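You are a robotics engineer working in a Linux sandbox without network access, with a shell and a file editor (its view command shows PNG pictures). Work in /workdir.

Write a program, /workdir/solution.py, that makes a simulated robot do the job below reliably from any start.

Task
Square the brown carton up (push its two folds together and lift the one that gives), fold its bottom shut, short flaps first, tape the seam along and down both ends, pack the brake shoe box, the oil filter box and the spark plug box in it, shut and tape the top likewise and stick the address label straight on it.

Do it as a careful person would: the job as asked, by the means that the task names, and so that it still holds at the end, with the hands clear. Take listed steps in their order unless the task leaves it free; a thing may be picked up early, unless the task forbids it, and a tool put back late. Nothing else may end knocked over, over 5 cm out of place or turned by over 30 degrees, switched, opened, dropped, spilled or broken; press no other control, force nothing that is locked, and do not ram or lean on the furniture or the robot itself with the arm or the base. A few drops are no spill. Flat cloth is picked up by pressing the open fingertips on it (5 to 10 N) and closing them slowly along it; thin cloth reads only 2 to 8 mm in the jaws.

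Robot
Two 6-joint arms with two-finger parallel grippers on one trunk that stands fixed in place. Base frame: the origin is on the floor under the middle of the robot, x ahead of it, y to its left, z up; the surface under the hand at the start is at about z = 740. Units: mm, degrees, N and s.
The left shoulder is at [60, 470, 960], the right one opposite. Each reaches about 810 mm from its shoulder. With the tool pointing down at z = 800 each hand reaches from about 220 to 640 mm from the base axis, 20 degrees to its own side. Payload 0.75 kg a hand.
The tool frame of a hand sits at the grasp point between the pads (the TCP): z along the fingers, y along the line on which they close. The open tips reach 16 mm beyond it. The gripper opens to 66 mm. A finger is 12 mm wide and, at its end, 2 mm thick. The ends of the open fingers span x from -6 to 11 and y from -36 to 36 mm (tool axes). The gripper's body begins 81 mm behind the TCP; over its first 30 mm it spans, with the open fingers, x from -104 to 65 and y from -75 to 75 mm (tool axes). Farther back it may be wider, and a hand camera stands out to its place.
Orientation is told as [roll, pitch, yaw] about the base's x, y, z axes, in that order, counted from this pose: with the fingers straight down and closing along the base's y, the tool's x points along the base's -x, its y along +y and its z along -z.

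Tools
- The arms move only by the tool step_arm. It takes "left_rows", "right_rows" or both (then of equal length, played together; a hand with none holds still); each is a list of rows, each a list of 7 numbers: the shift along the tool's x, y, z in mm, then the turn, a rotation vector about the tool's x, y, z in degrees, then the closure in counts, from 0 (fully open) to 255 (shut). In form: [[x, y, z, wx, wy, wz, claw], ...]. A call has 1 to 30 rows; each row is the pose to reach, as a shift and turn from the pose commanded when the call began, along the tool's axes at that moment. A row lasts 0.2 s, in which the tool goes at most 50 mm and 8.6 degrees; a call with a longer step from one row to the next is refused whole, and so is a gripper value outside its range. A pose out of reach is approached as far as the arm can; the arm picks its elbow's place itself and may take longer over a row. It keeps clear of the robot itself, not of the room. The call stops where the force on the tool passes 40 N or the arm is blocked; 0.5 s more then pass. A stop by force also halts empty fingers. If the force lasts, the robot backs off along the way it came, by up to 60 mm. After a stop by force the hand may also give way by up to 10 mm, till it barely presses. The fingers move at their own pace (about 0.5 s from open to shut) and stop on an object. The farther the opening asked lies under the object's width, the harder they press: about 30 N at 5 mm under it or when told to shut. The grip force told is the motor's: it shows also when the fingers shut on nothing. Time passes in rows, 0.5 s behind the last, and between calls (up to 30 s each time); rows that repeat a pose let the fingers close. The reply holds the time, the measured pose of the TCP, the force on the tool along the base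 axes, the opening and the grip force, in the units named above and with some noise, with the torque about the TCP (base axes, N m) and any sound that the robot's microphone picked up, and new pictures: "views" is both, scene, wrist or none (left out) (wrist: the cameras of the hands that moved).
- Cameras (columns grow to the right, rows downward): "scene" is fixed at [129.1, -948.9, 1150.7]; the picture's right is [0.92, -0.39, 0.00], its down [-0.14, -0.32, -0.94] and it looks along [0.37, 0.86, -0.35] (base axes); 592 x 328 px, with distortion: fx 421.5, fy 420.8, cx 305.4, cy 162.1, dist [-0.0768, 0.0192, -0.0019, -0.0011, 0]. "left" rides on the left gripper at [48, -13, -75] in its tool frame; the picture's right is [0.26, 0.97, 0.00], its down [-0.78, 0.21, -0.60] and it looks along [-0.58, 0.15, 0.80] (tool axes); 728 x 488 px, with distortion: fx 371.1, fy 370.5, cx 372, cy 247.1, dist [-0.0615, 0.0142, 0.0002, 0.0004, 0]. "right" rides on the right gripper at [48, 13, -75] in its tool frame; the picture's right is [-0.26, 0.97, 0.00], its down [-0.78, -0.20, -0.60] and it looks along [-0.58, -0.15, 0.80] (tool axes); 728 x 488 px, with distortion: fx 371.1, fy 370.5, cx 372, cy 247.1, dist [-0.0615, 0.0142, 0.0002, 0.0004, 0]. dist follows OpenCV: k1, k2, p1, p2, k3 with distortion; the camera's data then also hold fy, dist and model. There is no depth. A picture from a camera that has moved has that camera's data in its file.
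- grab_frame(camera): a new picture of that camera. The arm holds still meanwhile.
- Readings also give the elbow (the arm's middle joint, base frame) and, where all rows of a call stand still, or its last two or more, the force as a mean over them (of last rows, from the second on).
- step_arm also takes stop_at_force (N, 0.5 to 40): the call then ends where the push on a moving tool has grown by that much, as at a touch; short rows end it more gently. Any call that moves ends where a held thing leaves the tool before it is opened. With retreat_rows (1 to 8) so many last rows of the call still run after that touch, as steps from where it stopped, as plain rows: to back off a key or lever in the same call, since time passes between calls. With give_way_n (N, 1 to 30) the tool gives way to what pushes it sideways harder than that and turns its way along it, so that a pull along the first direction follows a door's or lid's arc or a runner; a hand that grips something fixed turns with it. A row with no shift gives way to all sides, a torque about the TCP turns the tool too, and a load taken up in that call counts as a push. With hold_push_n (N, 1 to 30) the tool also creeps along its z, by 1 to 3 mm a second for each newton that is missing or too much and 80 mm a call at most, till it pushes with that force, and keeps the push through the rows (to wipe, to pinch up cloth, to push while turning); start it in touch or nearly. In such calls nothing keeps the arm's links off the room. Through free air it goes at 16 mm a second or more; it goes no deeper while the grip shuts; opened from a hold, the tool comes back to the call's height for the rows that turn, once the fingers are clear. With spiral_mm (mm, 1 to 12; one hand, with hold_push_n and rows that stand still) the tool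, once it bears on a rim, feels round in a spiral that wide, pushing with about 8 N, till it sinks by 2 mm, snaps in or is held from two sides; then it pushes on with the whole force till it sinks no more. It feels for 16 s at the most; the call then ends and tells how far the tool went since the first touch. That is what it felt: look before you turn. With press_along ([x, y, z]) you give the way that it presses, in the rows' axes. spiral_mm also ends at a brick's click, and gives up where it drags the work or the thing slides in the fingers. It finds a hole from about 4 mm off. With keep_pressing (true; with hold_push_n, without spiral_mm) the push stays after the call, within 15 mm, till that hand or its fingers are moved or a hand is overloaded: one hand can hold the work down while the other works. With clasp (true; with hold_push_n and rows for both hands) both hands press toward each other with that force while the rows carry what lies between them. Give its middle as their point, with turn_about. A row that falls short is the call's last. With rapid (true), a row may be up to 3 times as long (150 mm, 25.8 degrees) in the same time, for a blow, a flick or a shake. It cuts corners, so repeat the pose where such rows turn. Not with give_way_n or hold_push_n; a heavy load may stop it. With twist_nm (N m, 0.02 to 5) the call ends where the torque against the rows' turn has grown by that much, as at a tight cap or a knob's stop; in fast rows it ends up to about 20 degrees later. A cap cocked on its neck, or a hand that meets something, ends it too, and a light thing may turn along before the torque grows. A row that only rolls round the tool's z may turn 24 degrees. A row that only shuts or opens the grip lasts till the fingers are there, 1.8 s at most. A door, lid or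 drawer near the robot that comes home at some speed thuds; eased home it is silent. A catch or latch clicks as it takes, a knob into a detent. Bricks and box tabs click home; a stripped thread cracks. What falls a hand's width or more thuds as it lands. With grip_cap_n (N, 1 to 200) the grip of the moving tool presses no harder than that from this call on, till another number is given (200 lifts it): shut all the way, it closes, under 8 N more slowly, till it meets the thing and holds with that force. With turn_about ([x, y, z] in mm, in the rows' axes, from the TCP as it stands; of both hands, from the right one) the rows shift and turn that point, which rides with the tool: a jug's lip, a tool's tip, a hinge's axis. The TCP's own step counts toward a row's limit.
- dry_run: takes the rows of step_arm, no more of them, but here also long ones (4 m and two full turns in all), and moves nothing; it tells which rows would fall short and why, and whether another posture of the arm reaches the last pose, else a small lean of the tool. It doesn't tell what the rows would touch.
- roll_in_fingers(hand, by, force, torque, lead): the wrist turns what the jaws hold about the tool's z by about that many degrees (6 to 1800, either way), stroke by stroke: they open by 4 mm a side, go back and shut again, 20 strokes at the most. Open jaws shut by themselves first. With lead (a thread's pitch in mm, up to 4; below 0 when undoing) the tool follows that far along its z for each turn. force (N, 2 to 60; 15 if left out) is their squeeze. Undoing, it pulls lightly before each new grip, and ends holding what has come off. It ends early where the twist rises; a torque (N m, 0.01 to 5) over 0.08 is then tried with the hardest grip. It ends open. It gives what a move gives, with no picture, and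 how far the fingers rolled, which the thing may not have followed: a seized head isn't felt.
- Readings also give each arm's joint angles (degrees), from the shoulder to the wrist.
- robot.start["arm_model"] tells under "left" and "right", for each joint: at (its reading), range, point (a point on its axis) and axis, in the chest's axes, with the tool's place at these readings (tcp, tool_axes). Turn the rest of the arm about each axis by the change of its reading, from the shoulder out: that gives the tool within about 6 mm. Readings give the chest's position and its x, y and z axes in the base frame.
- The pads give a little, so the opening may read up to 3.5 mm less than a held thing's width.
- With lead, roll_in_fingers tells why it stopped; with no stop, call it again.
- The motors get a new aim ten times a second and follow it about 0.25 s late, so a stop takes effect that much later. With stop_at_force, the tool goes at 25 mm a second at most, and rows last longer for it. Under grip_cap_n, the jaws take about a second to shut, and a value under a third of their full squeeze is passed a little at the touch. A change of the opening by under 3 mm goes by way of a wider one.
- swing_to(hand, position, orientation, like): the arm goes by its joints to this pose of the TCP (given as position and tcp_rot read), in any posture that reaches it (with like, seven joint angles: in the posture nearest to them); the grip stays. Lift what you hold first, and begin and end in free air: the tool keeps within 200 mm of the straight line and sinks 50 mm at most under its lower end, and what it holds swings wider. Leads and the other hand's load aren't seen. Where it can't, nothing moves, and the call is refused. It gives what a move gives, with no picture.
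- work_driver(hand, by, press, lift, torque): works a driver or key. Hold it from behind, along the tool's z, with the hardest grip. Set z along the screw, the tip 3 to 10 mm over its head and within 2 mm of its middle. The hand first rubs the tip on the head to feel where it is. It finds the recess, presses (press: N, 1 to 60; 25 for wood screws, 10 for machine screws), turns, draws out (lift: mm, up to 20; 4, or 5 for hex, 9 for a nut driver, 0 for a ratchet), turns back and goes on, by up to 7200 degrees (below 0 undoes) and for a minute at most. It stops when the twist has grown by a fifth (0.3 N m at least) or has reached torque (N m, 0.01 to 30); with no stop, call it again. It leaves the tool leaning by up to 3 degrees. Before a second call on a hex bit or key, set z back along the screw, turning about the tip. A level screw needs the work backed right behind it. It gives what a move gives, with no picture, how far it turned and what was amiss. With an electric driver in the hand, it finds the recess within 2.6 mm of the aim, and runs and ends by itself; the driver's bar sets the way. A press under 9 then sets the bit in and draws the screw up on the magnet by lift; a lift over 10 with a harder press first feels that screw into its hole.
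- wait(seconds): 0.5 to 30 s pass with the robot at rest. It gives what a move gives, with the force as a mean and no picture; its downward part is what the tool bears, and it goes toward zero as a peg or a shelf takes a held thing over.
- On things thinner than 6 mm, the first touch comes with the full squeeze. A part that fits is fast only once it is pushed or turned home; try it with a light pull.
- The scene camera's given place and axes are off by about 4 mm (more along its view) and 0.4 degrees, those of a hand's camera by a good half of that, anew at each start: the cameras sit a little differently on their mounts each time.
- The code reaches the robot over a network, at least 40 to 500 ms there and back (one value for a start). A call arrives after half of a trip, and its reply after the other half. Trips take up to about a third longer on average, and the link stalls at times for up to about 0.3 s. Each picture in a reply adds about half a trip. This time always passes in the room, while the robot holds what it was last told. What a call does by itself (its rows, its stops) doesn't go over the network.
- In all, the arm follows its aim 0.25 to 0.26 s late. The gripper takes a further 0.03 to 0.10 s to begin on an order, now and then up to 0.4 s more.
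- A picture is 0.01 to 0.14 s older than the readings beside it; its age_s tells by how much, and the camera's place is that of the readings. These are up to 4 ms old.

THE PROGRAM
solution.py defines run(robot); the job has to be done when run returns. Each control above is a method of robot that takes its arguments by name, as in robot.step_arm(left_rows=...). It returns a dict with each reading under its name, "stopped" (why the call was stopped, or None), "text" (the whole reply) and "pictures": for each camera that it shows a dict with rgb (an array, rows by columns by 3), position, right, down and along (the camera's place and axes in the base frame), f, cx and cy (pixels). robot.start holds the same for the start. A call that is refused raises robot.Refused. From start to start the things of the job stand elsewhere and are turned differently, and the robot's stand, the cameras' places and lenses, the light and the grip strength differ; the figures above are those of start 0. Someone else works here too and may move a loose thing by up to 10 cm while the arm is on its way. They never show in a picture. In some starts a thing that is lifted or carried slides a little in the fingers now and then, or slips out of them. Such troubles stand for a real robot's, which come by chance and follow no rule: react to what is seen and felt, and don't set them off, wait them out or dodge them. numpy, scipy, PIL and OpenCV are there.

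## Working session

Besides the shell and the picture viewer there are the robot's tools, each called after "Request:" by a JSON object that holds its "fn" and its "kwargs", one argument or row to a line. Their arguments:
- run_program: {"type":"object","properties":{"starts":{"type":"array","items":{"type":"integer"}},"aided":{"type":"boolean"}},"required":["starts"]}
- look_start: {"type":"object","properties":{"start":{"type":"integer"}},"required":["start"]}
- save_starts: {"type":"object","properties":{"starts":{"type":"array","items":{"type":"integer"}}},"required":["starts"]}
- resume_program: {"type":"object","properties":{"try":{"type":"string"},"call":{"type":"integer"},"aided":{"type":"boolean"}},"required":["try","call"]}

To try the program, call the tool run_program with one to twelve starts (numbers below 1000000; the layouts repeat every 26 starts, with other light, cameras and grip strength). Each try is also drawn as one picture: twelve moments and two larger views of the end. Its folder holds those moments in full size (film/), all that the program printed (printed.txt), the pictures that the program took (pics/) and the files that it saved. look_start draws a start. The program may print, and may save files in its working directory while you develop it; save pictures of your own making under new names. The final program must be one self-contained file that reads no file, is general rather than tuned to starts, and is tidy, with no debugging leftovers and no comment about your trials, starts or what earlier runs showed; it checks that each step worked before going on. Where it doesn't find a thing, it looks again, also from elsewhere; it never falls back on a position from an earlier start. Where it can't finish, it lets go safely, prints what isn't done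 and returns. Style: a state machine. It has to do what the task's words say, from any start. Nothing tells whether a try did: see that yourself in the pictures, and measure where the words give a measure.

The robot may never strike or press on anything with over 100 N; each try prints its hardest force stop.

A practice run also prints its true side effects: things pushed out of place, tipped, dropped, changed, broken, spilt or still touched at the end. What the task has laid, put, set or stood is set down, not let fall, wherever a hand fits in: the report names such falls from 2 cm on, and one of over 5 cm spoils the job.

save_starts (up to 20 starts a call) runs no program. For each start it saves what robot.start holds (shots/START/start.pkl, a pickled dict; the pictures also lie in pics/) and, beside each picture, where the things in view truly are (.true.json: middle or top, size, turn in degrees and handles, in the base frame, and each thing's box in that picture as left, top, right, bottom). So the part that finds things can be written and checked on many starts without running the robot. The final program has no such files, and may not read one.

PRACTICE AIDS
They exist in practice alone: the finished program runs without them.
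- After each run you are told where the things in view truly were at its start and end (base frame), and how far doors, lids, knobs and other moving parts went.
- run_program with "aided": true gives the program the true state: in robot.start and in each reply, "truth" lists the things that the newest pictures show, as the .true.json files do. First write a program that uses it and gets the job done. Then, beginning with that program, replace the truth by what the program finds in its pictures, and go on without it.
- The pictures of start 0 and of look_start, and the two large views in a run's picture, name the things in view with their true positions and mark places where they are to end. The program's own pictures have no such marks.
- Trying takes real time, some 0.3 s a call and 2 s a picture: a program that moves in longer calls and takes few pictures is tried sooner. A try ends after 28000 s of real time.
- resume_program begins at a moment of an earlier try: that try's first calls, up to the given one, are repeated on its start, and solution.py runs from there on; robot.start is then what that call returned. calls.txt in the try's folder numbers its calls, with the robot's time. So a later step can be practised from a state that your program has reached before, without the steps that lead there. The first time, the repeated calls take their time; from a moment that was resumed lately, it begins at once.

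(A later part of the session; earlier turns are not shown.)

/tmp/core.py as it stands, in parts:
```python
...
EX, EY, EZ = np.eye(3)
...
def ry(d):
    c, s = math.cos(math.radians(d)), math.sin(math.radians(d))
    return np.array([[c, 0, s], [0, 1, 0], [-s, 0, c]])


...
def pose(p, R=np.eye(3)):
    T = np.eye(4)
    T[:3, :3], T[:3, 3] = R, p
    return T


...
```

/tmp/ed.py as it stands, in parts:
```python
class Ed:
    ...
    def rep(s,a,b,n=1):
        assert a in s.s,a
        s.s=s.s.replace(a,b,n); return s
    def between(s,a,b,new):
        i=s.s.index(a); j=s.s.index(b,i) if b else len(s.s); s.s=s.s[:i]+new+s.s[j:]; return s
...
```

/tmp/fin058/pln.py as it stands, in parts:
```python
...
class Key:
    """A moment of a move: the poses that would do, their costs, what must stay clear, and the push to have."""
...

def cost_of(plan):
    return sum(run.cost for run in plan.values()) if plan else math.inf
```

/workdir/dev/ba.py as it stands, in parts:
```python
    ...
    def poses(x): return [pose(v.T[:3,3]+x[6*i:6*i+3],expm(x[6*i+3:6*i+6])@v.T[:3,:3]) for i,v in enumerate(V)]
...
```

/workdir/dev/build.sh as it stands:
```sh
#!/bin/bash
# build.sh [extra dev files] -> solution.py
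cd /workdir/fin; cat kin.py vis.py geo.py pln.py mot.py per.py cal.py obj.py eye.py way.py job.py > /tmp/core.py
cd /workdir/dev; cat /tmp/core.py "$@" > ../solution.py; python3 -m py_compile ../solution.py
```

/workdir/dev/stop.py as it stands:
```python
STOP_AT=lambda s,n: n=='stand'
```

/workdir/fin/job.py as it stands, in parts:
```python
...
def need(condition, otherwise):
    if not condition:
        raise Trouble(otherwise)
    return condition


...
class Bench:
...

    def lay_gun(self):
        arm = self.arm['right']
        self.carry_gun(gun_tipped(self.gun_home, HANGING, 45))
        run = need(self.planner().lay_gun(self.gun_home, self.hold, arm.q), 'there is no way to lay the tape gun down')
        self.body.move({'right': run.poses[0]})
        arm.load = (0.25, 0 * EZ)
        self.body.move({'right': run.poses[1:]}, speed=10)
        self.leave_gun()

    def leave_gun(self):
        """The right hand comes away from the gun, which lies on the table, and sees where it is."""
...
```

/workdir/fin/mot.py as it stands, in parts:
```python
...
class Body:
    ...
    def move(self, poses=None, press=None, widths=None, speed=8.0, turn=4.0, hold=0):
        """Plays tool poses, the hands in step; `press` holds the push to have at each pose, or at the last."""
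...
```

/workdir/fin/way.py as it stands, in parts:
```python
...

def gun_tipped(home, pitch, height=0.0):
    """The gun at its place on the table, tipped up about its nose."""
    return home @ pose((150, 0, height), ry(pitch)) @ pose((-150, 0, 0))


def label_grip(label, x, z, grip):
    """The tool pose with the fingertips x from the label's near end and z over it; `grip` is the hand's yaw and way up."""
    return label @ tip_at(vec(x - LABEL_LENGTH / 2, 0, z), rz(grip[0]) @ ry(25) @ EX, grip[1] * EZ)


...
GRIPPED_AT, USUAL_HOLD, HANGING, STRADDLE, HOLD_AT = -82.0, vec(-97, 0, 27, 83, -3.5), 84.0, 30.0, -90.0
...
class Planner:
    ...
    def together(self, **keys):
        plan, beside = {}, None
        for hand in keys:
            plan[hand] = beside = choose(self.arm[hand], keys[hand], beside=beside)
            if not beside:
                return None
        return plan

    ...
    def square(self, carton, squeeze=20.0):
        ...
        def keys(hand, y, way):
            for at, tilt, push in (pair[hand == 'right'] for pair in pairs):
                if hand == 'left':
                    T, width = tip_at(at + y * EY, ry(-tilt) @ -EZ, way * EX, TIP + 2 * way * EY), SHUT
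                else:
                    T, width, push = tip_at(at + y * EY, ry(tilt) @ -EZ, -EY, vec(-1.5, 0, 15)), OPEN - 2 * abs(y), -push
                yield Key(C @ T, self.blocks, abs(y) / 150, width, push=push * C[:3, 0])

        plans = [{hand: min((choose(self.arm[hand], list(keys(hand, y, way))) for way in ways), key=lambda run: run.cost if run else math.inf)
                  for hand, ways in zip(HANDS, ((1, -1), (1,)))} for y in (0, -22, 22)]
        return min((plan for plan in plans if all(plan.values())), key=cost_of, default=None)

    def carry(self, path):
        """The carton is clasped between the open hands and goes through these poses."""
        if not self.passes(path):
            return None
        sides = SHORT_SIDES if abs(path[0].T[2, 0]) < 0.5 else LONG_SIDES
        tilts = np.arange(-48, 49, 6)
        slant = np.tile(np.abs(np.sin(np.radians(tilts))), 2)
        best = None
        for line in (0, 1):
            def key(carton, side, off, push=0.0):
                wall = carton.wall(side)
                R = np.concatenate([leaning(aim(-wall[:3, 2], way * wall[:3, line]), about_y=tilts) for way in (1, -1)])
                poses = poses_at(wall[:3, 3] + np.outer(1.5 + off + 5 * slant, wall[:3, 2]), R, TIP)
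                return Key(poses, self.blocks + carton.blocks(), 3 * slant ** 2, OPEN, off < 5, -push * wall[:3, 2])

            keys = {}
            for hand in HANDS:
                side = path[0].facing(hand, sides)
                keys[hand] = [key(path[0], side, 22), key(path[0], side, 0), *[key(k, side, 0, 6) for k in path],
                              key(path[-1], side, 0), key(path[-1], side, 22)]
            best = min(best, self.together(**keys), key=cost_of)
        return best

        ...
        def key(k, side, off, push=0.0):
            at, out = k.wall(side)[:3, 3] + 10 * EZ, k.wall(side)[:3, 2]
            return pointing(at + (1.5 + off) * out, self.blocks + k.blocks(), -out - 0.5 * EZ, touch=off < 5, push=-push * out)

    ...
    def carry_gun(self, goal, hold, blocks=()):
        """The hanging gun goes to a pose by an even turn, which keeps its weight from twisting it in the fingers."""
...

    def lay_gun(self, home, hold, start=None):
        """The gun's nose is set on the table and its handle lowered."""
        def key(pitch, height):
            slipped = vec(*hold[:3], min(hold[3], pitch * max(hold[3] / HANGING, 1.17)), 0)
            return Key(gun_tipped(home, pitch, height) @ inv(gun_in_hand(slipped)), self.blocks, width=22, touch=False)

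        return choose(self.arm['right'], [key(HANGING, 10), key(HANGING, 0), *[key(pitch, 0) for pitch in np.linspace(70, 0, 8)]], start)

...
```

```bash
cd /workdir/dev; cat > /tmp/e.py <<'EOF'
from ed import Ed
with Ed('way.py') as e:
    e.between("def gun_tipped(","def label_grip",'''def gun_tipped(home, pitch, height, short):
    """The gun tipped up about its nose, which is `short` of its place on the table as long as the gun stands steeply."""
    return home @ pose((150 - short * min(pitch / 30, 1), 0, height), ry(pitch)) @ pose((-150, 0, 0))


''')
    e.rep("def lay_gun(self, home, hold, start=None):","def lay_gun(self, home, hold, short, start=None):")
    e.rep("Key(gun_tipped(home, pitch, height) @","Key(gun_tipped(home, pitch, height, short) @")
    e.rep("[key(HANGING, 10), key(HANGING, 0), *[","[*[key(HANGING, height) for height in (40, 10, 0)], *[")
with Ed('job.py') as e:
    e.between("    def lay_gun(self):","        self.leave_gun()",'''    def lay_gun(self):
        arm, planner = self.arm['right'], self.planner()
        short = min((0, 50, 100, 140), key=lambda short: short / 8 + cost_of(planner.lay_gun(self.gun_home, self.hold, short)))
        self.carry_gun(gun_tipped(self.gun_home, HANGING, 40, short))
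        run = need(planner.lay_gun(self.gun_home, self.hold, short, arm.q), 'there is no way to lay the tape gun down')
        self.body.move({'right': run.poses[:2]})
        arm.load = (0.25, 0 * EZ)
        self.body.move({'right': run.poses[2:]}, speed=10)
''')
with Ed('pln.py') as e:
    e.rep('''def cost_of(plan):
    return sum(run.cost for run in plan.values()) if plan else math.inf''','''def cost_of(plan):
    """The cost of a run, or of the runs of a plan together."""
    if not plan:
        return math.inf
    return plan.cost if isinstance(plan, Run) else sum(map(cost_of, plan.values()))''')
with Ed('way.py') as e: e.rep("key=lambda run: run.cost if run else math.inf)","key=cost_of)")
EOF
python3 /tmp/e.py; (python3 t_dbg.py make_room 28 13 | awk 'NR<=1 || NR%3==0'; python3 t_dbg.py pack 6 2 ) | cut -c1-260 & python3 t_dbg.py square 10 1 | cut -c1-330 > /tmp/o1; wait; cat /tmp/o1
```

```text
13 Trouble('there is no way to bring the spark plug box to its place') {'tape ': (436.0, -565.0, -8), 'label': (500.0, 59.0, -94), 'addre': (500.0, 59.0, -94), 'oil f': (288.0, 294.0, 88), 'spark': (385.0, 19.0, 100), 'leafl': (610.0, -224.0, -1), 'brake': (41
   l None 1/1 1/0[-54.  56.  57.   0.  67.  26.]@[386.  16. 763.] 1/1
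   l None 1/1 1/0[ -52.   48.   73.   -6.   50. -149.]@[384.  25. 762.] 1/1
   l None 1/1 1/0[-51.  45.  82. -16.  37.  41.]@[385.  21. 763.] 1/1
   l None 0/0[ -58.   75.   11.   13.  122. -154.]@[386.  15. 833.] 0/0[ -58.   81.   11.   12.  116. -156.]@[386.  15. 763.] 0/0[ -58.   75.   11.   13.  122. -154.]@[386.  15. 833.]
   l None 0/0[-58.  75.  11.  12. 121.  25.]@[387.   9. 829.] 0/0[-58.  81.  11.  12. 115.  24.]@[387.   9. 759.] 0/0[-58.  75.  11.  12. 121.  25.]@[387.   9. 829.]
   r None 1/1 1/0[ 54.  57.  55.   8.  61. -49.]@[385.  20. 763.] 1/1
   r None 1/1 1/0[ 54.  56.  57.   8.  60. 130.]@[386.  13. 762.] 1/1
   r None 0/0[ 61.  74.  11. -13. 110. -42.]@[384.  27. 831.] 0/0[ 61.  80.  11. -13. 104. -40.]@[384.  27. 761.] 0/0[ 61.  74.  11. -13. 110. -42.]@[384.  27. 831.]
   r None 0/0[ 63.  75.  11. -20. 117. 137.]@[384.  23. 833.] 0/0[ 63.  81.  11. -19. 111. 139.]@[384.  23. 763.] 0/0[ 63.  75.  11. -20. 117. 137.]@[384.  23. 833.]
2 Trouble('there is no way to bring the oil filter box to its place') {'label': (471.0, 120.0, -90), 'addre': (471.0, 120.0, -90), 'oil f': (210.0, 121.0, 74), 'leafl': (633.0, -200.0, 0), 'spark': (310.0, 250.0, 90), 'tape ': (364.0, -526.0, 10)} carton [300.
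   r None 0/0[ 66.  73.  11.  30.  99. -94.]@[214. 120. 847.] 0/0[ 66.  80.  11.  30.  93. -97.]@[214. 120. 777.] 0/0[ 66.  73.  11.  30.  99. -94.]@[214. 120. 847.]
   r None 0/0[ 85.  73.  11. -30. 100.  97.]@[206. 122. 847.] 0/0[ 85.  80.  11. -29.  95. 100.]@[206. 122. 777.] 0/0[ 85.  73.  11. -30. 100.  97.]@[206. 122. 847.]
   r None 0/0[ 75.  74.  11.   1. 124.   2.]@[213. 131. 843.] 0/0[ 75.  80.  11.   1. 119.   2.]@[213. 131. 773.] 0/0[ 75.  74.  11.   1. 124.   2.]@[213. 131. 843.]
   r None 0/0[  76.   39.   79.   -2.   32. -176.]@[207. 111. 843.] 0/0[  76.   46.   80.   -3.   24. -176.]@[207. 111. 773.] 0/0[  76.   39.   79.   -2.   32. -176.]@[207. 111. 843.]
   r None 0/0[ 86.  74.  11. -30. 100. -82.]@[200. 124. 843.] 0/0[ 86.  80.  11. -29.  95. -79.]@[200. 124. 773.] 0/0[ 86.  74.  11. -30. 100. -82.]@[200. 124. 843.]
   r None 0/0[65. 73. 11. 30. 99. 85.]@[220. 118. 843.] 0/0[65. 80. 11. 30. 93. 82.]@[220. 118. 773.] 0/0[65. 73. 11. 30. 99. 85.]@[220. 118. 843.]
1 Trouble('the arms find no way to do it') {'tape ': (513.0, -665.0, 18), 'label': (611.0, -24.0, -96), 'addre': (611.0, -24.0, -96), 'oil f': (580.0, 181.0, 10), 'brake': (390.0, 290.0, 0), 'spark': (550.0, 290.0, 0)} carton [ 430. -310.] -109.0
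   r 0 1866/400
   l None 0/0[-43.  82.  11. -43.  71. 165.]@[ 496. -108.  780.] 0/0[-43.  85.  11. -44.  69. 167.]@[ 494. -113.  752.] 0/0[-44.  84.  11. -44.  68. 166.]@[ 491. -122.  752.] 0/0[-44.  84.  11. -44.  68. 166.]@[ 491. -122.  752.] 0/0[-44.  84.  11. -44.  68. 166.]@[ 491. -122.  752.] 0/0[-44.  84.  11.
   l None 0/0[-42.  82.  11. -43.  71. -15.]@[ 502. -111.  780.] 0/0[-43.  84.  11. -44.  69. -13.]@[ 501. -115.  752.] 0/0[-44.  84.  11. -44.  69. -14.]@[ 498. -124.  752.] 0/0[-44.  84.  11. -44.  69. -14.]@[ 498. -124.  752.] 0/0[-44.  84.  11. -44.  69. -14.]@[ 498. -124.  752.] 0/0[-44.  84.  11.
   r 6 1/1 1/1 1/1 1/1 1/1 1/1 1/1 1/1 1/1 1/1 1/1 1/1 1/1 1/1 1/1 1/1 1/1 1/1 1/1 1/1
   l None 0/0[-44.  82.  11. -43.  70. 165.]@[ 475. -101.  780.] 0/0[-44.  85.  11. -44.  68. 166.]@[ 473. -106.  752.] 0/0[-45.  85.  11. -44.  68. 166.]@[ 470. -115.  752.] 0/0[-45.  85.  11. -44.  68. 166.]@[ 470. -115.  752.] 0/0[-45.  85.  11. -44.  68. 166.]@[ 470. -115.  752.] 0/0[-45.  85.  11.
   l None 0/0[-43.  82.  11. -43.  71. -15.]@[ 482. -104.  780.] 0/0[-44.  85.  11. -44.  68. -14.]@[ 480. -108.  752.] 0/0[-44.  85.  11. -44.  68. -14.]@[ 477. -117.  752.] 0/0[-44.  85.  11. -44.  68. -14.]@[ 477. -117.  752.] 0/0[-44.  85.  11. -44.  68. -14.]@[ 477. -117.  752.] 0/0[-44.  85.  11.
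   r 10 1/1 1/1 1/1 1/1 1/1 1/1 1/1 1/1 1/1 1/1 1/1 1/1 1/1 1/1 1/1 1/1 1/1 1/1 1/1 1/1
   l None 0/0[-42.  82.  11. -43.  72. 166.]@[ 517. -116.  780.] 0/0[-42.  84.  11. -44.  70. 167.]@[ 515. -120.  752.] 0/0[-43.  84.  11. -44.  69. 167.]@[ 512. -129.  752.] 0/0[-43.  84.  11. -44.  69. 167.]@[ 512. -129.  752.] 0/0[-43.  84.  11. -44.  69. 167.]@[ 512. -129.  752.] 0/0[-43.  84.  11.
   l None 0/0[-42.  82.  11. -43.  72. -14.]@[ 523. -118.  780.] 0/0[-42.  84.  11. -44.  70. -13.]@[ 521. -123.  752.] 0/0[-43.  84.  11. -44.  69. -13.]@[ 519. -131.  752.] 0/0[-43.  84.  11. -44.  69. -13.]@[ 519. -131.  752.] 0/0[-43.  84.  11. -44.  69. -13.]@[ 519. -131.  752.] 0/0[-43.  84.  11.
   r 9 1/1 1/1 1/1 1/1 1/1 1/1 1/1 1/1 1/1 1/1 1/1 1/1 1/1 1/1 1/1 1/1 1/1 1/1 1/1 1/1
```

```bash
cd /workdir/dev; echo "STOP_AT=lambda s,n: n=='make_room'" > stop.py; ./build.sh stop.py wrap.py; ls truth
```

```text
0.pkl
1.pkl
10.pkl
12.pkl
13.pkl
17.pkl
2.pkl
20.pkl
21.pkl
22.pkl
5.pkl
6.pkl
```

Request:
{"fn": "run_program", "kwargs": {
  "starts": [1,3,4,8,14,15,18,19,23,24,25],
  "aided": true
}}

```text
start 1: the program ran to its end; ended at 70 s after 31 calls; force stops 0; side effects: none; picture: runs/059_start1/film.png
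truly, at the start (base frame, mm): brown carton middle [496.0, -253.0, 742.0], turned -109.0 degrees; brake shoe box middle [485.0, 39.0, 757.0], turned 107.0 degrees; brown carton inside top [454.0, -238.0, 818.0], turned -109.0 degrees; oil filter box middle [580.0, 181.0, 760.0], turned 10.0 degrees; spark plug box middle [405.0, -64.0, 752.0], turned 8.0 degrees; address label middle [585.0, -22.0, 815.0], turned -96.0 degrees; brown carton back bottom flap middle [362.0, -365.0, 751.0], turned to 0.0 degrees (shut 90.0, open 0.0); brown carton front bottom flap middle [412.0, -223.0, 742.0], turned to 0.0 degrees (shut 90.0, open 0.0); brown carton back wall middle [446.0, -394.0, 751.0], turned to 178.0 degrees (shut 90.0, open 0.0); brown carton left bottom flap middle [427.0, -191.0, 748.0], turned to 0.0 degrees (shut 90.0, open 0.0); brown carton left wall middle [507.0, -220.0, 748.0], turned to 2.0 degrees (shut 90.0, open 0.0); brown carton back top flap middle [530.0, -424.0, 751.0], turned to 0.0 degrees (shut 90.0, open 0.0); brown carton front top flap middle [580.0, -282.0, 742.0], turned to 0.0 degrees (shut 90.0, open 0.0); brown carton left top flap middle [588.0, -248.0, 748.0], turned to 0.0 degrees (shut 90.0, open 0.0); label feeder middle [611.0, -24.0, 777.0], turned -96.0 degrees; red tape gun middle [513.0, -665.0, 769.0], turned 18.0 degrees
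truly, at the end (base frame, mm): brown carton middle [496.0, -253.0, 742.0], turned -109.0 degrees; brake shoe box middle [485.0, 39.0, 757.0], turned 107.0 degrees; brown carton inside top [454.0, -238.0, 818.0], turned -109.0 degrees; oil filter box middle [580.0, 181.0, 760.0], turned 10.0 degrees; spark plug box middle [405.0, -64.0, 752.0], turned 8.0 degrees; address label middle [585.0, -22.0, 815.0], turned -96.0 degrees; brown carton back bottom flap middle [362.0, -365.0, 751.0], turned to 0.0 degrees (shut 90.0, open 0.0); brown carton back wall middle [446.0, -394.0, 751.0], turned to 178.0 degrees (shut 90.0, open 0.0); brown carton back top flap middle [530.0, -424.0, 751.0], turned to 0.0 degrees (shut 90.0, open 0.0); red tape gun middle [513.0, -665.0, 769.0], turned 18.0 degrees; brown carton front bottom flap middle [412.0, -223.0, 742.0], turned to 0.0 degrees (shut 90.0, open 0.0); brown carton left bottom flap middle [427.0, -191.0, 748.0], turned to 0.0 degrees (shut 90.0, open 0.0); brown carton left wall middle [507.0, -220.0, 748.0], turned to 2.0 degrees (shut 90.0, open 0.0); brown carton front top flap middle [580.0, -282.0, 742.0], turned to 0.0 degrees (shut 90.0, open 0.0); brown carton left top flap middle [588.0, -248.0, 748.0], turned to 0.0 degrees (shut 90.0, open 0.0)
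truly, parts that move: brown carton back bottom flap turns from 90 (shut) to 0 (open) degrees: 0 at the start, 0 to 0 on the way, 0 at the end; brown carton front bottom flap turns from 90 (shut) to 0 (open) degrees: 0 at the start, 0 to 0 on the way, 0 at the end; brown carton back wall turns from 90 (shut) to 0 (open) degrees: 178 at the start, 178 to 178 on the way, 178 at the end; brown carton left bottom flap turns from 90 (shut) to 0 (open) degrees: 0 at the start, 0 to 0 on the way, 0 at the end; brown carton left wall turns from 90 (shut) to 0 (open) degrees: 2 at the start, 2 to 2 on the way, 2 at the end; brown carton back top flap turns from 90 (shut) to 0 (open) degrees: 0 at the start, 0 to 0 on the way, 0 at the end; brown carton front top flap turns from 90 (shut) to 0 (open) degrees: 0 at the start, 0 to 0 on the way, 0 at the end; brown carton left top flap turns from 90 (shut) to 0 (open) degrees: 0 at the start, 0 to 0 on the way, 0 at the end

start 3: the program ran to its end; ended at 76 s after 31 calls; force stops 0; side effects: none; picture: runs/059_start3/film.png
truly, at the start (base frame, mm): brown carton middle [342.0, -106.0, 742.0], turned -90.0 degrees; brake shoe box middle [349.0, 218.0, 757.0], turned 11.0 degrees; brown carton inside top [298.0, -105.0, 818.0], turned -90.0 degrees; oil filter box middle [322.0, 329.0, 760.0], turned 47.0 degrees; spark plug box middle [349.0, 110.0, 752.0], turned -30.0 degrees; address label middle [507.0, 180.0, 815.0], turned -63.0 degrees; label feeder middle [530.0, 192.0, 777.0], turned -63.0 degrees; brown carton left bottom flap middle [258.0, -70.0, 748.0], turned to 0.0 degrees (shut 90.0, open 0.0); brown carton front bottom flap middle [253.0, -105.0, 742.0], turned to 0.0 degrees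 (shut 90.0, open 0.0); brown carton left wall middle [343.0, -70.0, 748.0], turned to 2.0 degrees (shut 90.0, open 0.0); brown carton back bottom flap middle [252.0, -255.0, 751.0], turned to 0.0 degrees (shut 90.0, open 0.0); brown carton back wall middle [341.0, -255.0, 751.0], turned to 178.0 degrees (shut 90.0, open 0.0); brown carton left top flap middle [427.0, -71.0, 748.0], turned to 0.0 degrees (shut 90.0, open 0.0); brown carton front top flap middle [431.0, -106.0, 742.0], turned to 0.0 degrees (shut 90.0, open 0.0); brown carton back top flap middle [430.0, -256.0, 751.0], turned to 0.0 degrees (shut 90.0, open 0.0)
truly, at the end (base frame, mm): brown carton middle [342.0, -106.0, 742.0], turned -90.0 degrees; brake shoe box middle [349.0, 218.0, 757.0], turned 11.0 degrees; brown carton inside top [298.0, -105.0, 818.0], turned -90.0 degrees; oil filter box middle [322.0, 329.0, 760.0], turned 47.0 degrees; spark plug box middle [349.0, 110.0, 752.0], turned -30.0 degrees; address label middle [507.0, 180.0, 815.0], turned -63.0 degrees; red tape gun middle [433.0, -463.0, 769.0], turned 26.0 degrees; brown carton right wall middle [341.0, -291.0, 744.0], turned to 2.0 degrees (shut 90.0, open 0.0); brown carton right top flap middle [426.0, -291.0, 744.0], turned to -0.0 degrees (shut 90.0, open 0.0); brown carton back wall middle [341.0, -255.0, 751.0], turned to 178.0 degrees (shut 90.0, open 0.0); brown carton back bottom flap middle [252.0, -255.0, 751.0], turned to 0.0 degrees (shut 90.0, open 0.0); brown carton back top flap middle [430.0, -256.0, 751.0], turned to 0.0 degrees (shut 90.0, open 0.0); label feeder middle [530.0, 192.0, 777.0], turned -63.0 degrees
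truly, parts that move: brown carton left bottom flap turns from 90 (shut) to 0 (open) degrees: 0 at the start, 0 to 0 on the way, 0 at the end; brown carton front bottom flap turns from 90 (shut) to 0 (open) degrees: 0 at the start, 0 to 0 on the way, 0 at the end; brown carton left wall turns from 90 (shut) to 0 (open) degrees: 2 at the start, 2 to 2 on the way, 2 at the end; brown carton back bottom flap turns from 90 (shut) to 0 (open) degrees: 0 at the start, 0 to 0 on the way, 0 at the end; brown carton back wall turns from 90 (shut) to 0 (open) degrees: 178 at the start, 178 to 178 on the way, 178 at the end; brown carton left top flap turns from 90 (shut) to 0 (open) degrees: 0 at the start, 0 to 0 on the way, 0 at the end; brown carton front top flap turns from 90 (shut) to 0 (open) degrees: 0 at the start, 0 to 0 on the way, 0 at the end; brown carton back top flap turns from 90 (shut) to 0 (open) degrees: 0 at the start, 0 to 0 on the way, 0 at the end

start 4: the program ran to its end; ended at 159 s after 55 calls; force stops 0; side effects: none; picture: runs/059_start4/film.png
truly, at the start (base frame, mm): brown carton middle [419.0, -138.0, 742.0], turned -80.0 degrees; brake shoe box middle [257.0, 340.0, 757.0], turned 179.0 degrees; brown carton inside top [375.0, -146.0, 818.0], turned -80.0 degrees; oil filter box middle [400.0, 136.0, 760.0], turned -180.0 degrees; spark plug box middle [228.0, 26.0, 752.0], turned -51.0 degrees; address label middle [513.0, 95.0, 815.0], turned -95.0 degrees; brown carton front bottom flap middle [332.0, -154.0, 742.0], turned to 0.0 degrees (shut 90.0, open 0.0); brown carton left bottom flap middle [329.0, -119.0, 748.0], turned to 0.0 degrees (shut 90.0, open 0.0); brown carton left wall middle [413.0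, -104.0, 748.0], turned to 2.0 degrees (shut 90.0, open 0.0); brown carton back bottom flap middle [359.0, -302.0, 751.0], turned to 0.0 degrees (shut 90.0, open 0.0); brown carton back wall middle [446.0, -286.0, 751.0], turned to 178.0 degrees (shut 90.0, open 0.0); brown carton left top flap middle [496.0, -88.0, 748.0], turned to 0.0 degrees (shut 90.0, open 0.0); brown carton front top flap middle [506.0, -122.0, 742.0], turned to 0.0 degrees (shut 90.0, open 0.0); brown carton right bottom flap middle [369.0, -336.0, 744.0], turned to -0.0 degrees (shut 90.0, open 0.0); brown carton right wall middle [453.0, -320.0, 744.0], turned to 2.0 degrees (shut 90.0, open 0.0); brown carton back top flap middle [534.0, -269.0, 751.0], turned to 0.0 degrees (shut 90.0, open 0.0)
truly, at the end (base frame, mm): brake shoe box middle [257.0, 340.0, 757.0], turned 179.0 degrees; brown carton inside top [375.0, -146.0, 818.0], turned -80.0 degrees; oil filter box middle [400.0, 136.0, 760.0], turned -180.0 degrees; spark plug box middle [228.0, 26.0, 752.0], turned -51.0 degrees; address label middle [513.0, 95.0, 815.0], turned -95.0 degrees; label feeder middle [539.0, 93.0, 777.0], turned -95.0 degrees; brown carton left bottom flap middle [329.0, -119.0, 748.0], turned to 0.0 degrees (shut 90.0, open 0.0); brown carton left wall middle [413.0, -104.0, 748.0], turned to 2.0 degrees (shut 90.0, open 0.0); brown carton front bottom flap middle [332.0, -154.0, 742.0], turned to 0.0 degrees (shut 90.0, open 0.0); brown carton left top flap middle [496.0, -88.0, 748.0], turned to 0.0 degrees (shut 90.0, open 0.0)
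truly, parts that move: brown carton front bottom flap turns from 90 (shut) to 0 (open) degrees: 0 at the start, 0 to 0 on the way, 0 at the end; brown carton left bottom flap turns from 90 (shut) to 0 (open) degrees: 0 at the start, 0 to 0 on the way, 0 at the end; brown carton left wall turns from 90 (shut) to 0 (open) degrees: 2 at the start, 2 to 2 on the way, 2 at the end; brown carton back bottom flap turns from 90 (shut) to 0 (open) degrees: 0 at the start, 0 to 0 on the way, 0 at the end; brown carton back wall turns from 90 (shut) to 0 (open) degrees: 178 at the start, 178 to 178 on the way, 178 at the end; brown carton left top flap turns from 90 (shut) to 0 (open) degrees: 0 at the start, 0 to 0 on the way, 0 at the end; brown carton front top flap turns from 90 (shut) to 0 (open) degrees: 0 at the start, 0 to 0 on the way, 0 at the end; brown carton right bottom flap turns from 90 (shut) to 0 (open) degrees: -0 at the start, -0 to -0 on the way, -0 at the end

start 8: the program ran to its end; ended at 80 s after 31 calls; force stops 0; side effects: none; picture: runs/059_start8/film.png
truly, at the start (base frame, mm): brown carton middle [439.0, -42.0, 742.0], turned -67.0 degrees; brake shoe box middle [481.0, 212.0, 757.0], turned -7.0 degrees; brown carton inside top [398.0, -60.0, 818.0], turned -67.0 degrees; oil filter box middle [307.0, 277.0, 760.0], turned 58.0 degrees; spark plug box middle [381.0, 118.0, 752.0], turned 8.0 degrees; address label middle [614.0, 163.0, 815.0], turned -105.0 degrees; brown carton front bottom flap middle [357.0, -77.0, 742.0], turned to 0.0 degrees (shut 90.0, open 0.0); brown carton left bottom flap middle [347.0, -43.0, 748.0], turned to 0.0 degrees (shut 90.0, open 0.0); brown carton back bottom flap middle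 [416.0, -215.0, 751.0], turned to 0.0 degrees (shut 90.0, open 0.0); brown carton left wall middle [425.0, -10.0, 748.0], turned to 2.0 degrees (shut 90.0, open 0.0); brown carton left top flap middle [503.0, 23.0, 748.0], turned to 0.0 degrees (shut 90.0, open 0.0); brown carton right bottom flap middle [433.0, -246.0, 744.0], turned to -0.0 degrees (shut 90.0, open 0.0); brown carton back wall middle [498.0, -180.0, 751.0], turned to 178.0 degrees (shut 90.0, open 0.0); label feeder middle [639.0, 157.0, 777.0], turned -105.0 degrees; brown carton front top flap middle [521.0, -7.0, 742.0], turned to 0.0 degrees (shut 90.0, open 0.0); brown carton back top flap middle [579.0, -145.0, 751.0], turned to 0.0 degrees (shut 90.0, open 0.0)
truly, at the end (base frame, mm): brown carton middle [439.0, -42.0, 742.0], turned -67.0 degrees; brake shoe box middle [481.0, 212.0, 757.0], turned -7.0 degrees; brown carton inside top [398.0, -60.0, 818.0], turned -67.0 degrees; oil filter box middle [307.0, 277.0, 760.0], turned 58.0 degrees; spark plug box middle [381.0, 118.0, 752.0], turned 8.0 degrees; address label middle [614.0, 163.0, 815.0], turned -105.0 degrees; red tape gun middle [443.0, -386.0, 769.0], turned 6.0 degrees; brown carton right bottom flap middle [433.0, -246.0, 744.0], turned to -0.0 degrees (shut 90.0, open 0.0); brown carton back bottom flap middle [416.0, -215.0, 751.0], turned to 0.0 degrees (shut 90.0, open 0.0); brown carton back wall middle [498.0, -180.0, 751.0], turned to 178.0 degrees (shut 90.0, open 0.0)
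truly, parts that move: brown carton front bottom flap turns from 90 (shut) to 0 (open) degrees: 0 at the start, 0 to 0 on the way, 0 at the end; brown carton left bottom flap turns from 90 (shut) to 0 (open) degrees: 0 at the start, 0 to 0 on the way, 0 at the end; brown carton back bottom flap turns from 90 (shut) to 0 (open) degrees: 0 at the start, 0 to 0 on the way, 0 at the end; brown carton left wall turns from 90 (shut) to 0 (open) degrees: 2 at the start, 2 to 2 on the way, 2 at the end; brown carton left top flap turns from 90 (shut) to 0 (open) degrees: 0 at the start, 0 to 0 on the way, 0 at the end; brown carton right bottom flap turns from 90 (shut) to 0 (open) degrees: -0 at the start, -0 to -0 on the way, -0 at the end; brown carton back wall turns from 90 (shut) to 0 (open) degrees: 178 at the start, 178 to 178 on the way, 178 at the end; brown carton front top flap turns from 90 (shut) to 0 (open) degrees: 0 at the start, 0 to 0 on the way, 0 at the end

start 14: the program ran to its end; ended at 78 s after 31 calls; force stops 0; side effects: none; picture: runs/059_start14/film.png
truly, at the start (base frame, mm): brown carton middle [365.0, -26.0, 742.0], turned -102.0 degrees; brake shoe box middle [337.0, 161.0, 757.0], turned 172.0 degrees; brown carton inside top [321.0, -17.0, 818.0], turned -102.0 degrees; oil filter box middle [440.0, 224.0, 760.0], turned -2.0 degrees; spark plug box middle [275.0, 310.0, 752.0], turned 129.0 degrees; address label middle [537.0, 171.0, 815.0], turned -72.0 degrees; brown carton back bottom flap middle [247.0, -154.0, 751.0], turned to 0.0 degrees (shut 90.0, open 0.0); brown carton front bottom flap middle [278.0, -7.0, 742.0], turned to 0.0 degrees (shut 90.0, open 0.0); brown carton back wall middle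 [334.0, -172.0, 751.0], turned to 178.0 degrees (shut 90.0, open 0.0); brown carton left bottom flap middle [289.0, 26.0, 748.0], turned to 0.0 degrees (shut 90.0, open 0.0); brown carton right bottom flap middle [243.0, -189.0, 744.0], turned to -0.0 degrees (shut 90.0, open 0.0); brown carton left wall middle [372.0, 9.0, 748.0], turned to 2.0 degrees (shut 90.0, open 0.0); brown carton right wall middle [326.0, -207.0, 744.0], turned to 2.0 degrees (shut 90.0, open 0.0); label feeder middle [562.0, 179.0, 777.0], turned -72.0 degrees; brown carton back top flap middle [421.0, -191.0, 751.0], turned to 0.0 degrees (shut 90.0, open 0.0); brown carton front top flap middle [452.0, -44.0, 742.0], turned to 0.0 degrees (shut 90.0, open 0.0)
truly, at the end (base frame, mm): brown carton middle [365.0, -26.0, 742.0], turned -102.0 degrees; brake shoe box middle [337.0, 161.0, 757.0], turned 172.0 degrees; brown carton inside top [321.0, -17.0, 818.0], turned -102.0 degrees; oil filter box middle [440.0, 224.0, 760.0], turned -2.0 degrees; spark plug box middle [275.0, 310.0, 752.0], turned 129.0 degrees; address label middle [537.0, 171.0, 815.0], turned -72.0 degrees; red tape gun middle [417.0, -507.0, 769.0], turned 18.0 degrees; brown carton right top flap middle [409.0, -224.0, 744.0], turned to -0.0 degrees (shut 90.0, open 0.0); brown carton right wall middle [326.0, -207.0, 744.0], turned to 2.0 degrees (shut 90.0, open 0.0); brown carton back top flap middle [421.0, -191.0, 751.0], turned to 0.0 degrees (shut 90.0, open 0.0); brown carton back wall middle [334.0, -172.0, 751.0], turned to 178.0 degrees (shut 90.0, open 0.0); brown carton right bottom flap middle [243.0, -189.0, 744.0], turned to -0.0 degrees (shut 90.0, open 0.0); brown carton back bottom flap middle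 [247.0, -154.0, 751.0], turned to 0.0 degrees (shut 90.0, open 0.0)
truly, parts that move: brown carton back bottom flap turns from 90 (shut) to 0 (open) degrees: 0 at the start, 0 to 0 on the way, 0 at the end; brown carton front bottom flap turns from 90 (shut) to 0 (open) degrees: 0 at the start, 0 to 0 on the way, 0 at the end; brown carton back wall turns from 90 (shut) to 0 (open) degrees: 178 at the start, 178 to 178 on the way, 178 at the end; brown carton left bottom flap turns from 90 (shut) to 0 (open) degrees: 0 at the start, 0 to 0 on the way, 0 at the end; brown carton right bottom flap turns from 90 (shut) to 0 (open) degrees: -0 at the start, -0 to -0 on the way, -0 at the end; brown carton left wall turns from 90 (shut) to 0 (open) degrees: 2 at the start, 2 to 2 on the way, 2 at the end; brown carton right wall turns from 90 (shut) to 0 (open) degrees: 2 at the start, 2 to 2 on the way, 2 at the end; brown carton back top flap turns from 90 (shut) to 0 (open) degrees: 0 at the start, 0 to 0 on the way, 0 at the end

start 15: the program ran to its end; ended at 73 s after 31 calls; force stops 0; side effects: none; picture: runs/059_start15/film.png
truly, at the start (base frame, mm): brown carton middle [390.0, -149.0, 742.0], turned -83.0 degrees; brake shoe box middle [396.0, 89.0, 757.0], turned -87.0 degrees; brown carton inside top [346.0, -154.0, 818.0], turned -83.0 degrees; oil filter box middle [465.0, 244.0, 760.0], turned -89.0 degrees; spark plug box middle [504.0, 20.0, 752.0], turned 77.0 degrees; address label middle [606.0, 145.0, 815.0], turned -82.0 degrees; brown carton left bottom flap middle [302.0, -125.0, 748.0], turned to 0.0 degrees (shut 90.0, open 0.0); brown carton front bottom flap middle [302.0, -160.0, 742.0], turned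 to 0.0 degrees (shut 90.0, open 0.0); brown carton left wall middle [386.0, -114.0, 748.0], turned to 2.0 degrees (shut 90.0, open 0.0); brown carton left top flap middle [470.0, -103.0, 748.0], turned to 0.0 degrees (shut 90.0, open 0.0); brown carton back bottom flap middle [321.0, -309.0, 751.0], turned to 0.0 degrees (shut 90.0, open 0.0); brown carton front top flap middle [479.0, -138.0, 742.0], turned to 0.0 degrees (shut 90.0, open 0.0); brown carton back wall middle [409.0, -297.0, 751.0], turned to 178.0 degrees (shut 90.0, open 0.0); brown carton back top flap middle [497.0, -286.0, 751.0], turned to 0.0 degrees (shut 90.0, open 0.0); label feeder middle [632.0, 149.0, 777.0], turned -82.0 degrees
truly, at the end (base frame, mm): brown carton middle [390.0, -149.0, 742.0], turned -83.0 degrees; brake shoe box middle [396.0, 89.0, 757.0], turned -87.0 degrees; brown carton inside top [346.0, -154.0, 818.0], turned -83.0 degrees; oil filter box middle [465.0, 244.0, 760.0], turned -89.0 degrees; spark plug box middle [504.0, 20.0, 752.0], turned 77.0 degrees; address label middle [606.0, 145.0, 815.0], turned -82.0 degrees; brown carton right bottom flap middle [329.0, -343.0, 744.0], turned to -0.0 degrees (shut 90.0, open 0.0); brown carton back bottom flap middle [321.0, -309.0, 751.0], turned to 0.0 degrees (shut 90.0, open 0.0); brown carton right wall middle [414.0, -333.0, 744.0], turned to 2.0 degrees (shut 90.0, open 0.0); brown carton back wall middle [409.0, -297.0, 751.0], turned to 178.0 degrees (shut 90.0, open 0.0); red tape gun middle [540.0, -508.0, 769.0], turned 30.0 degrees; brown carton right top flap middle [498.0, -322.0, 744.0], turned to -0.0 degrees (shut 90.0, open 0.0); brown carton back top flap middle [497.0, -286.0, 751.0], turned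 to 0.0 degrees (shut 90.0, open 0.0); brown carton front bottom flap middle [302.0, -160.0, 742.0], turned to 0.0 degrees (shut 90.0, open 0.0); brown carton left bottom flap middle [302.0, -125.0, 748.0], turned to 0.0 degrees (shut 90.0, open 0.0)
truly, parts that move: brown carton left bottom flap turns from 90 (shut) to 0 (open) degrees: 0 at the start, 0 to 0 on the way, 0 at the end; brown carton front bottom flap turns from 90 (shut) to 0 (open) degrees: 0 at the start, 0 to 0 on the way, 0 at the end; brown carton left wall turns from 90 (shut) to 0 (open) degrees: 2 at the start, 2 to 2 on the way, 2 at the end; brown carton left top flap turns from 90 (shut) to 0 (open) degrees: 0 at the start, 0 to 0 on the way, 0 at the end; brown carton back bottom flap turns from 90 (shut) to 0 (open) degrees: 0 at the start, 0 to 0 on the way, 0 at the end; brown carton front top flap turns from 90 (shut) to 0 (open) degrees: 0 at the start, 0 to 0 on the way, 0 at the end; brown carton back wall turns from 90 (shut) to 0 (open) degrees: 178 at the start, 178 to 178 on the way, 178 at the end; brown carton back top flap turns from 90 (shut) to 0 (open) degrees: 0 at the start, 0 to 0 on the way, 0 at the end

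start 18: the program ran to its end; ended at 76 s after 31 calls; force stops 0; side effects: none; picture: runs/059_start18/film.png
truly, at the start (base frame, mm): brown carton middle [407.0, -71.0, 742.0], turned -72.0 degrees; brake shoe box middle [404.0, 360.0, 757.0], turned 72.0 degrees; brown carton inside top [365.0, -85.0, 818.0], turned -72.0 degrees; oil filter box middle [376.0, 182.0, 760.0], turned 128.0 degrees; spark plug box middle [482.0, 124.0, 752.0], turned -135.0 degrees; address label middle [613.0, 108.0, 815.0], turned -65.0 degrees; brown carton left bottom flap middle [316.0, -64.0, 748.0], turned to 0.0 degrees (shut 90.0, open 0.0); brown carton front bottom flap middle [323.0, -98.0, 742.0], turned to 0.0 degrees (shut 90.0, open 0.0); brown carton left wall middle [397.0, -38.0, 748.0], turned to 2.0 degrees (shut 90.0, open 0.0); brown carton back bottom flap middle [369.0, -241.0, 751.0], turned to 0.0 degrees (shut 90.0, open 0.0); brown carton left top flap middle [477.0, -11.0, 748.0], turned to 0.0 degrees (shut 90.0, open 0.0); brown carton front top flap middle [492.0, -44.0, 742.0], turned to 0.0 degrees (shut 90.0, open 0.0); brown carton back wall middle [453.0, -214.0, 751.0], turned to 178.0 degrees (shut 90.0, open 0.0); brown carton back top flap middle [538.0, -186.0, 751.0], turned to 0.0 degrees (shut 90.0, open 0.0); label feeder middle [636.0, 119.0, 777.0], turned -65.0 degrees
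truly, at the end (base frame, mm): brown carton middle [407.0, -71.0, 742.0], turned -72.0 degrees; brake shoe box middle [404.0, 360.0, 757.0], turned 72.0 degrees; brown carton inside top [365.0, -85.0, 818.0], turned -72.0 degrees; oil filter box middle [376.0, 182.0, 760.0], turned 128.0 degrees; spark plug box middle [482.0, 124.0, 752.0], turned -135.0 degrees; address label middle [613.0, 108.0, 815.0], turned -65.0 degrees; brown carton right bottom flap middle [383.0, -273.0, 744.0], turned to -0.0 degrees (shut 90.0, open 0.0); red tape gun middle [546.0, -423.0, 769.0], turned 23.0 degrees; brown carton back bottom flap middle [369.0, -241.0, 751.0], turned to 0.0 degrees (shut 90.0, open 0.0); brown carton back wall middle [453.0, -214.0, 751.0], turned to 178.0 degrees (shut 90.0, open 0.0)
truly, parts that move: brown carton left bottom flap turns from 90 (shut) to 0 (open) degrees: 0 at the start, 0 to 0 on the way, 0 at the end; brown carton front bottom flap turns from 90 (shut) to 0 (open) degrees: 0 at the start, 0 to 0 on the way, 0 at the end; brown carton left wall turns from 90 (shut) to 0 (open) degrees: 2 at the start, 2 to 2 on the way, 2 at the end; brown carton back bottom flap turns from 90 (shut) to 0 (open) degrees: 0 at the start, 0 to 0 on the way, 0 at the end; brown carton left top flap turns from 90 (shut) to 0 (open) degrees: 0 at the start, 0 to 0 on the way, 0 at the end; brown carton front top flap turns from 90 (shut) to 0 (open) degrees: 0 at the start, 0 to 0 on the way, 0 at the end; brown carton back wall turns from 90 (shut) to 0 (open) degrees: 178 at the start, 178 to 178 on the way, 178 at the end; brown carton back top flap turns from 90 (shut) to 0 (open) degrees: 0 at the start, 0 to 0 on the way, 0 at the end

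start 19: the program ran to its end; ended at 75 s after 31 calls; force stops 0; side effects: none; picture: runs/059_start19/film.png
truly, at the start (base frame, mm): brake shoe box middle [401.0, 340.0, 757.0], turned -87.0 degrees; brown carton inside top [364.0, -47.0, 818.0], turned -85.0 degrees; oil filter box middle [269.0, 347.0, 760.0], turned -37.0 degrees; spark plug box middle [337.0, 188.0, 752.0], turned -17.0 degrees; address label middle [489.0, 204.0, 815.0], turned -83.0 degrees; label feeder middle [515.0, 207.0, 777.0], turned -83.0 degrees; brown carton left bottom flap middle [321.0, -15.0, 748.0], turned to 0.0 degrees (shut 90.0, open 0.0); brown carton front bottom flap middle [320.0, -51.0, 742.0], turned to 0.0 degrees (shut 90.0, open 0.0); brown carton left wall middle [405.0, -8.0, 748.0], turned to 2.0 degrees (shut 90.0, open 0.0); brown carton back bottom flap middle [332.0, -200.0, 751.0], turned to 0.0 degrees (shut 90.0, open 0.0); brown carton back wall middle [420.0, -193.0, 751.0], turned to 178.0 degrees (shut 90.0, open 0.0); brown carton left top flap middle [490.0, -1.0, 748.0], turned to 0.0 degrees (shut 90.0, open 0.0); brown carton front top flap middle [497.0, -36.0, 742.0], turned to 0.0 degrees (shut 90.0, open 0.0); brown carton back top flap middle [509.0, -186.0, 751.0], turned to 0.0 degrees (shut 90.0, open 0.0); red tape gun middle [437.0, -407.0, 769.0], turned 17.0 degrees
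truly, at the end (base frame, mm): brown carton middle [408.0, -43.0, 742.0], turned -85.0 degrees; brake shoe box middle [401.0, 340.0, 757.0], turned -87.0 degrees; brown carton inside top [364.0, -47.0, 818.0], turned -85.0 degrees; oil filter box middle [269.0, 347.0, 760.0], turned -37.0 degrees; spark plug box middle [337.0, 188.0, 752.0], turned -17.0 degrees; address label middle [489.0, 204.0, 815.0], turned -83.0 degrees; red tape gun middle [437.0, -407.0, 769.0], turned 17.0 degrees; brown carton right bottom flap middle [339.0, -235.0, 744.0], turned to -0.0 degrees (shut 90.0, open 0.0); brown carton right wall middle [423.0, -228.0, 744.0], turned to 2.0 degrees (shut 90.0, open 0.0); brown carton back bottom flap middle [332.0, -200.0, 751.0], turned to 0.0 degrees (shut 90.0, open 0.0); brown carton back wall middle [420.0, -193.0, 751.0], turned to 178.0 degrees (shut 90.0, open 0.0); label feeder middle [515.0, 207.0, 777.0], turned -83.0 degrees; brown carton right top flap middle [508.0, -221.0, 744.0], turned to -0.0 degrees (shut 90.0, open 0.0); brown carton back top flap middle [509.0, -186.0, 751.0], turned to 0.0 degrees (shut 90.0, open 0.0)
truly, parts that move: brown carton left bottom flap turns from 90 (shut) to 0 (open) degrees: 0 at the start, 0 to 0 on the way, 0 at the end; brown carton front bottom flap turns from 90 (shut) to 0 (open) degrees: 0 at the start, 0 to 0 on the way, 0 at the end; brown carton left wall turns from 90 (shut) to 0 (open) degrees: 2 at the start, 2 to 2 on the way, 2 at the end; brown carton back bottom flap turns from 90 (shut) to 0 (open) degrees: 0 at the start, 0 to 0 on the way, 0 at the end; brown carton back wall turns from 90 (shut) to 0 (open) degrees: 178 at the start, 178 to 178 on the way, 178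 at the end; brown carton left top flap turns from 90 (shut) to 0 (open) degrees: 0 at the start, 0 to 0 on the way, 0 at the end; brown carton front top flap turns from 90 (shut) to 0 (open) degrees: 0 at the start, 0 to 0 on the way, 0 at the end; brown carton back top flap turns from 90 (shut) to 0 (open) degrees: 0 at the start, 0 to 0 on the way, 0 at the end

start 23: the program ran to its end; ended at 72 s after 31 calls; force stops 0; side effects: none; picture: runs/059_start23/film.png
truly, at the start (base frame, mm): brake shoe box middle [260.0, 291.0, 757.0], turned 149.0 degrees; brown carton inside top [243.0, -236.0, 818.0], turned -70.0 degrees; oil filter box middle [365.0, 51.0, 760.0], turned 113.0 degrees; spark plug box middle [280.0, -35.0, 752.0], turned 0.0 degrees; address label middle [489.0, 48.0, 815.0], turned -90.0 degrees; brown carton back wall middle [336.0, -362.0, 751.0], turned to 178.0 degrees (shut 90.0, open 0.0); brown carton back top flap middle [419.0, -332.0, 751.0], turned to 0.0 degrees (shut 90.0, open 0.0); brown carton back bottom flap middle [252.0, -392.0, 751.0], turned to 0.0 degrees (shut 90.0, open 0.0); label feeder middle [515.0, 48.0, 777.0], turned -90.0 degrees; brown carton left wall middle [273.0, -188.0, 748.0], turned to 2.0 degrees (shut 90.0, open 0.0); brown carton front top flap middle [368.0, -191.0, 742.0], turned to 0.0 degrees (shut 90.0, open 0.0); brown carton front bottom flap middle [201.0, -251.0, 742.0], turned to 0.0 degrees (shut 90.0, open 0.0); brown carton left top flap middle [353.0, -159.0, 748.0], turned to 0.0 degrees (shut 90.0, open 0.0); brown carton left bottom flap middle [193.0, -217.0, 748.0], turned to 0.0 degrees (shut 90.0, open 0.0); red tape gun middle [381.0, -608.0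, 769.0], turned -11.0 degrees; leaflet middle [725.0, -296.0, 873.0], turned -92.0 degrees
truly, at the end (base frame, mm): brown carton middle [285.0, -221.0, 742.0], turned -70.0 degrees; brake shoe box middle [260.0, 291.0, 757.0], turned 149.0 degrees; brown carton inside top [243.0, -236.0, 818.0], turned -70.0 degrees; oil filter box middle [365.0, 51.0, 760.0], turned 113.0 degrees; spark plug box middle [280.0, -35.0, 752.0], turned 0.0 degrees; address label middle [489.0, 48.0, 815.0], turned -90.0 degrees; brown carton back bottom flap middle [252.0, -392.0, 751.0], turned to 0.0 degrees (shut 90.0, open 0.0); brown carton back wall middle [336.0, -362.0, 751.0], turned to 178.0 degrees (shut 90.0, open 0.0); red tape gun middle [381.0, -608.0, 769.0], turned -11.0 degrees; brown carton back top flap middle [419.0, -332.0, 751.0], turned to 0.0 degrees (shut 90.0, open 0.0); brown carton front bottom flap middle [201.0, -251.0, 742.0], turned to 0.0 degrees (shut 90.0, open 0.0); brown carton left bottom flap middle [193.0, -217.0, 748.0], turned to 0.0 degrees (shut 90.0, open 0.0); brown carton left wall middle [273.0, -188.0, 748.0], turned to 2.0 degrees (shut 90.0, open 0.0); brown carton front top flap middle [368.0, -191.0, 742.0], turned to 0.0 degrees (shut 90.0, open 0.0); brown carton left top flap middle [353.0, -159.0, 748.0], turned to 0.0 degrees (shut 90.0, open 0.0)
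truly, parts that move: brown carton back wall turns from 90 (shut) to 0 (open) degrees: 178 at the start, 178 to 178 on the way, 178 at the end; brown carton back top flap turns from 90 (shut) to 0 (open) degrees: 0 at the start, 0 to 0 on the way, 0 at the end; brown carton back bottom flap turns from 90 (shut) to 0 (open) degrees: 0 at the start, 0 to 0 on the way, 0 at the end; brown carton left wall turns from 90 (shut) to 0 (open) degrees: 2 at the start, 2 to 2 on the way, 2 at the end; brown carton front top flap turns from 90 (shut) to 0 (open) degrees: 0 at the start, 0 to 0 on the way, 0 at the end; brown carton front bottom flap turns from 90 (shut) to 0 (open) degrees: 0 at the start, 0 to 0 on the way, 0 at the end; brown carton left top flap turns from 90 (shut) to 0 (open) degrees: 0 at the start, 0 to 0 on the way, 0 at the end; brown carton left bottom flap turns from 90 (shut) to 0 (open) degrees: 0 at the start, 0 to 0 on the way, 0 at the end

start 24: the program ran to its end; ended at 78 s after 31 calls; force stops 0; side effects: none; picture: runs/059_start24/film.png
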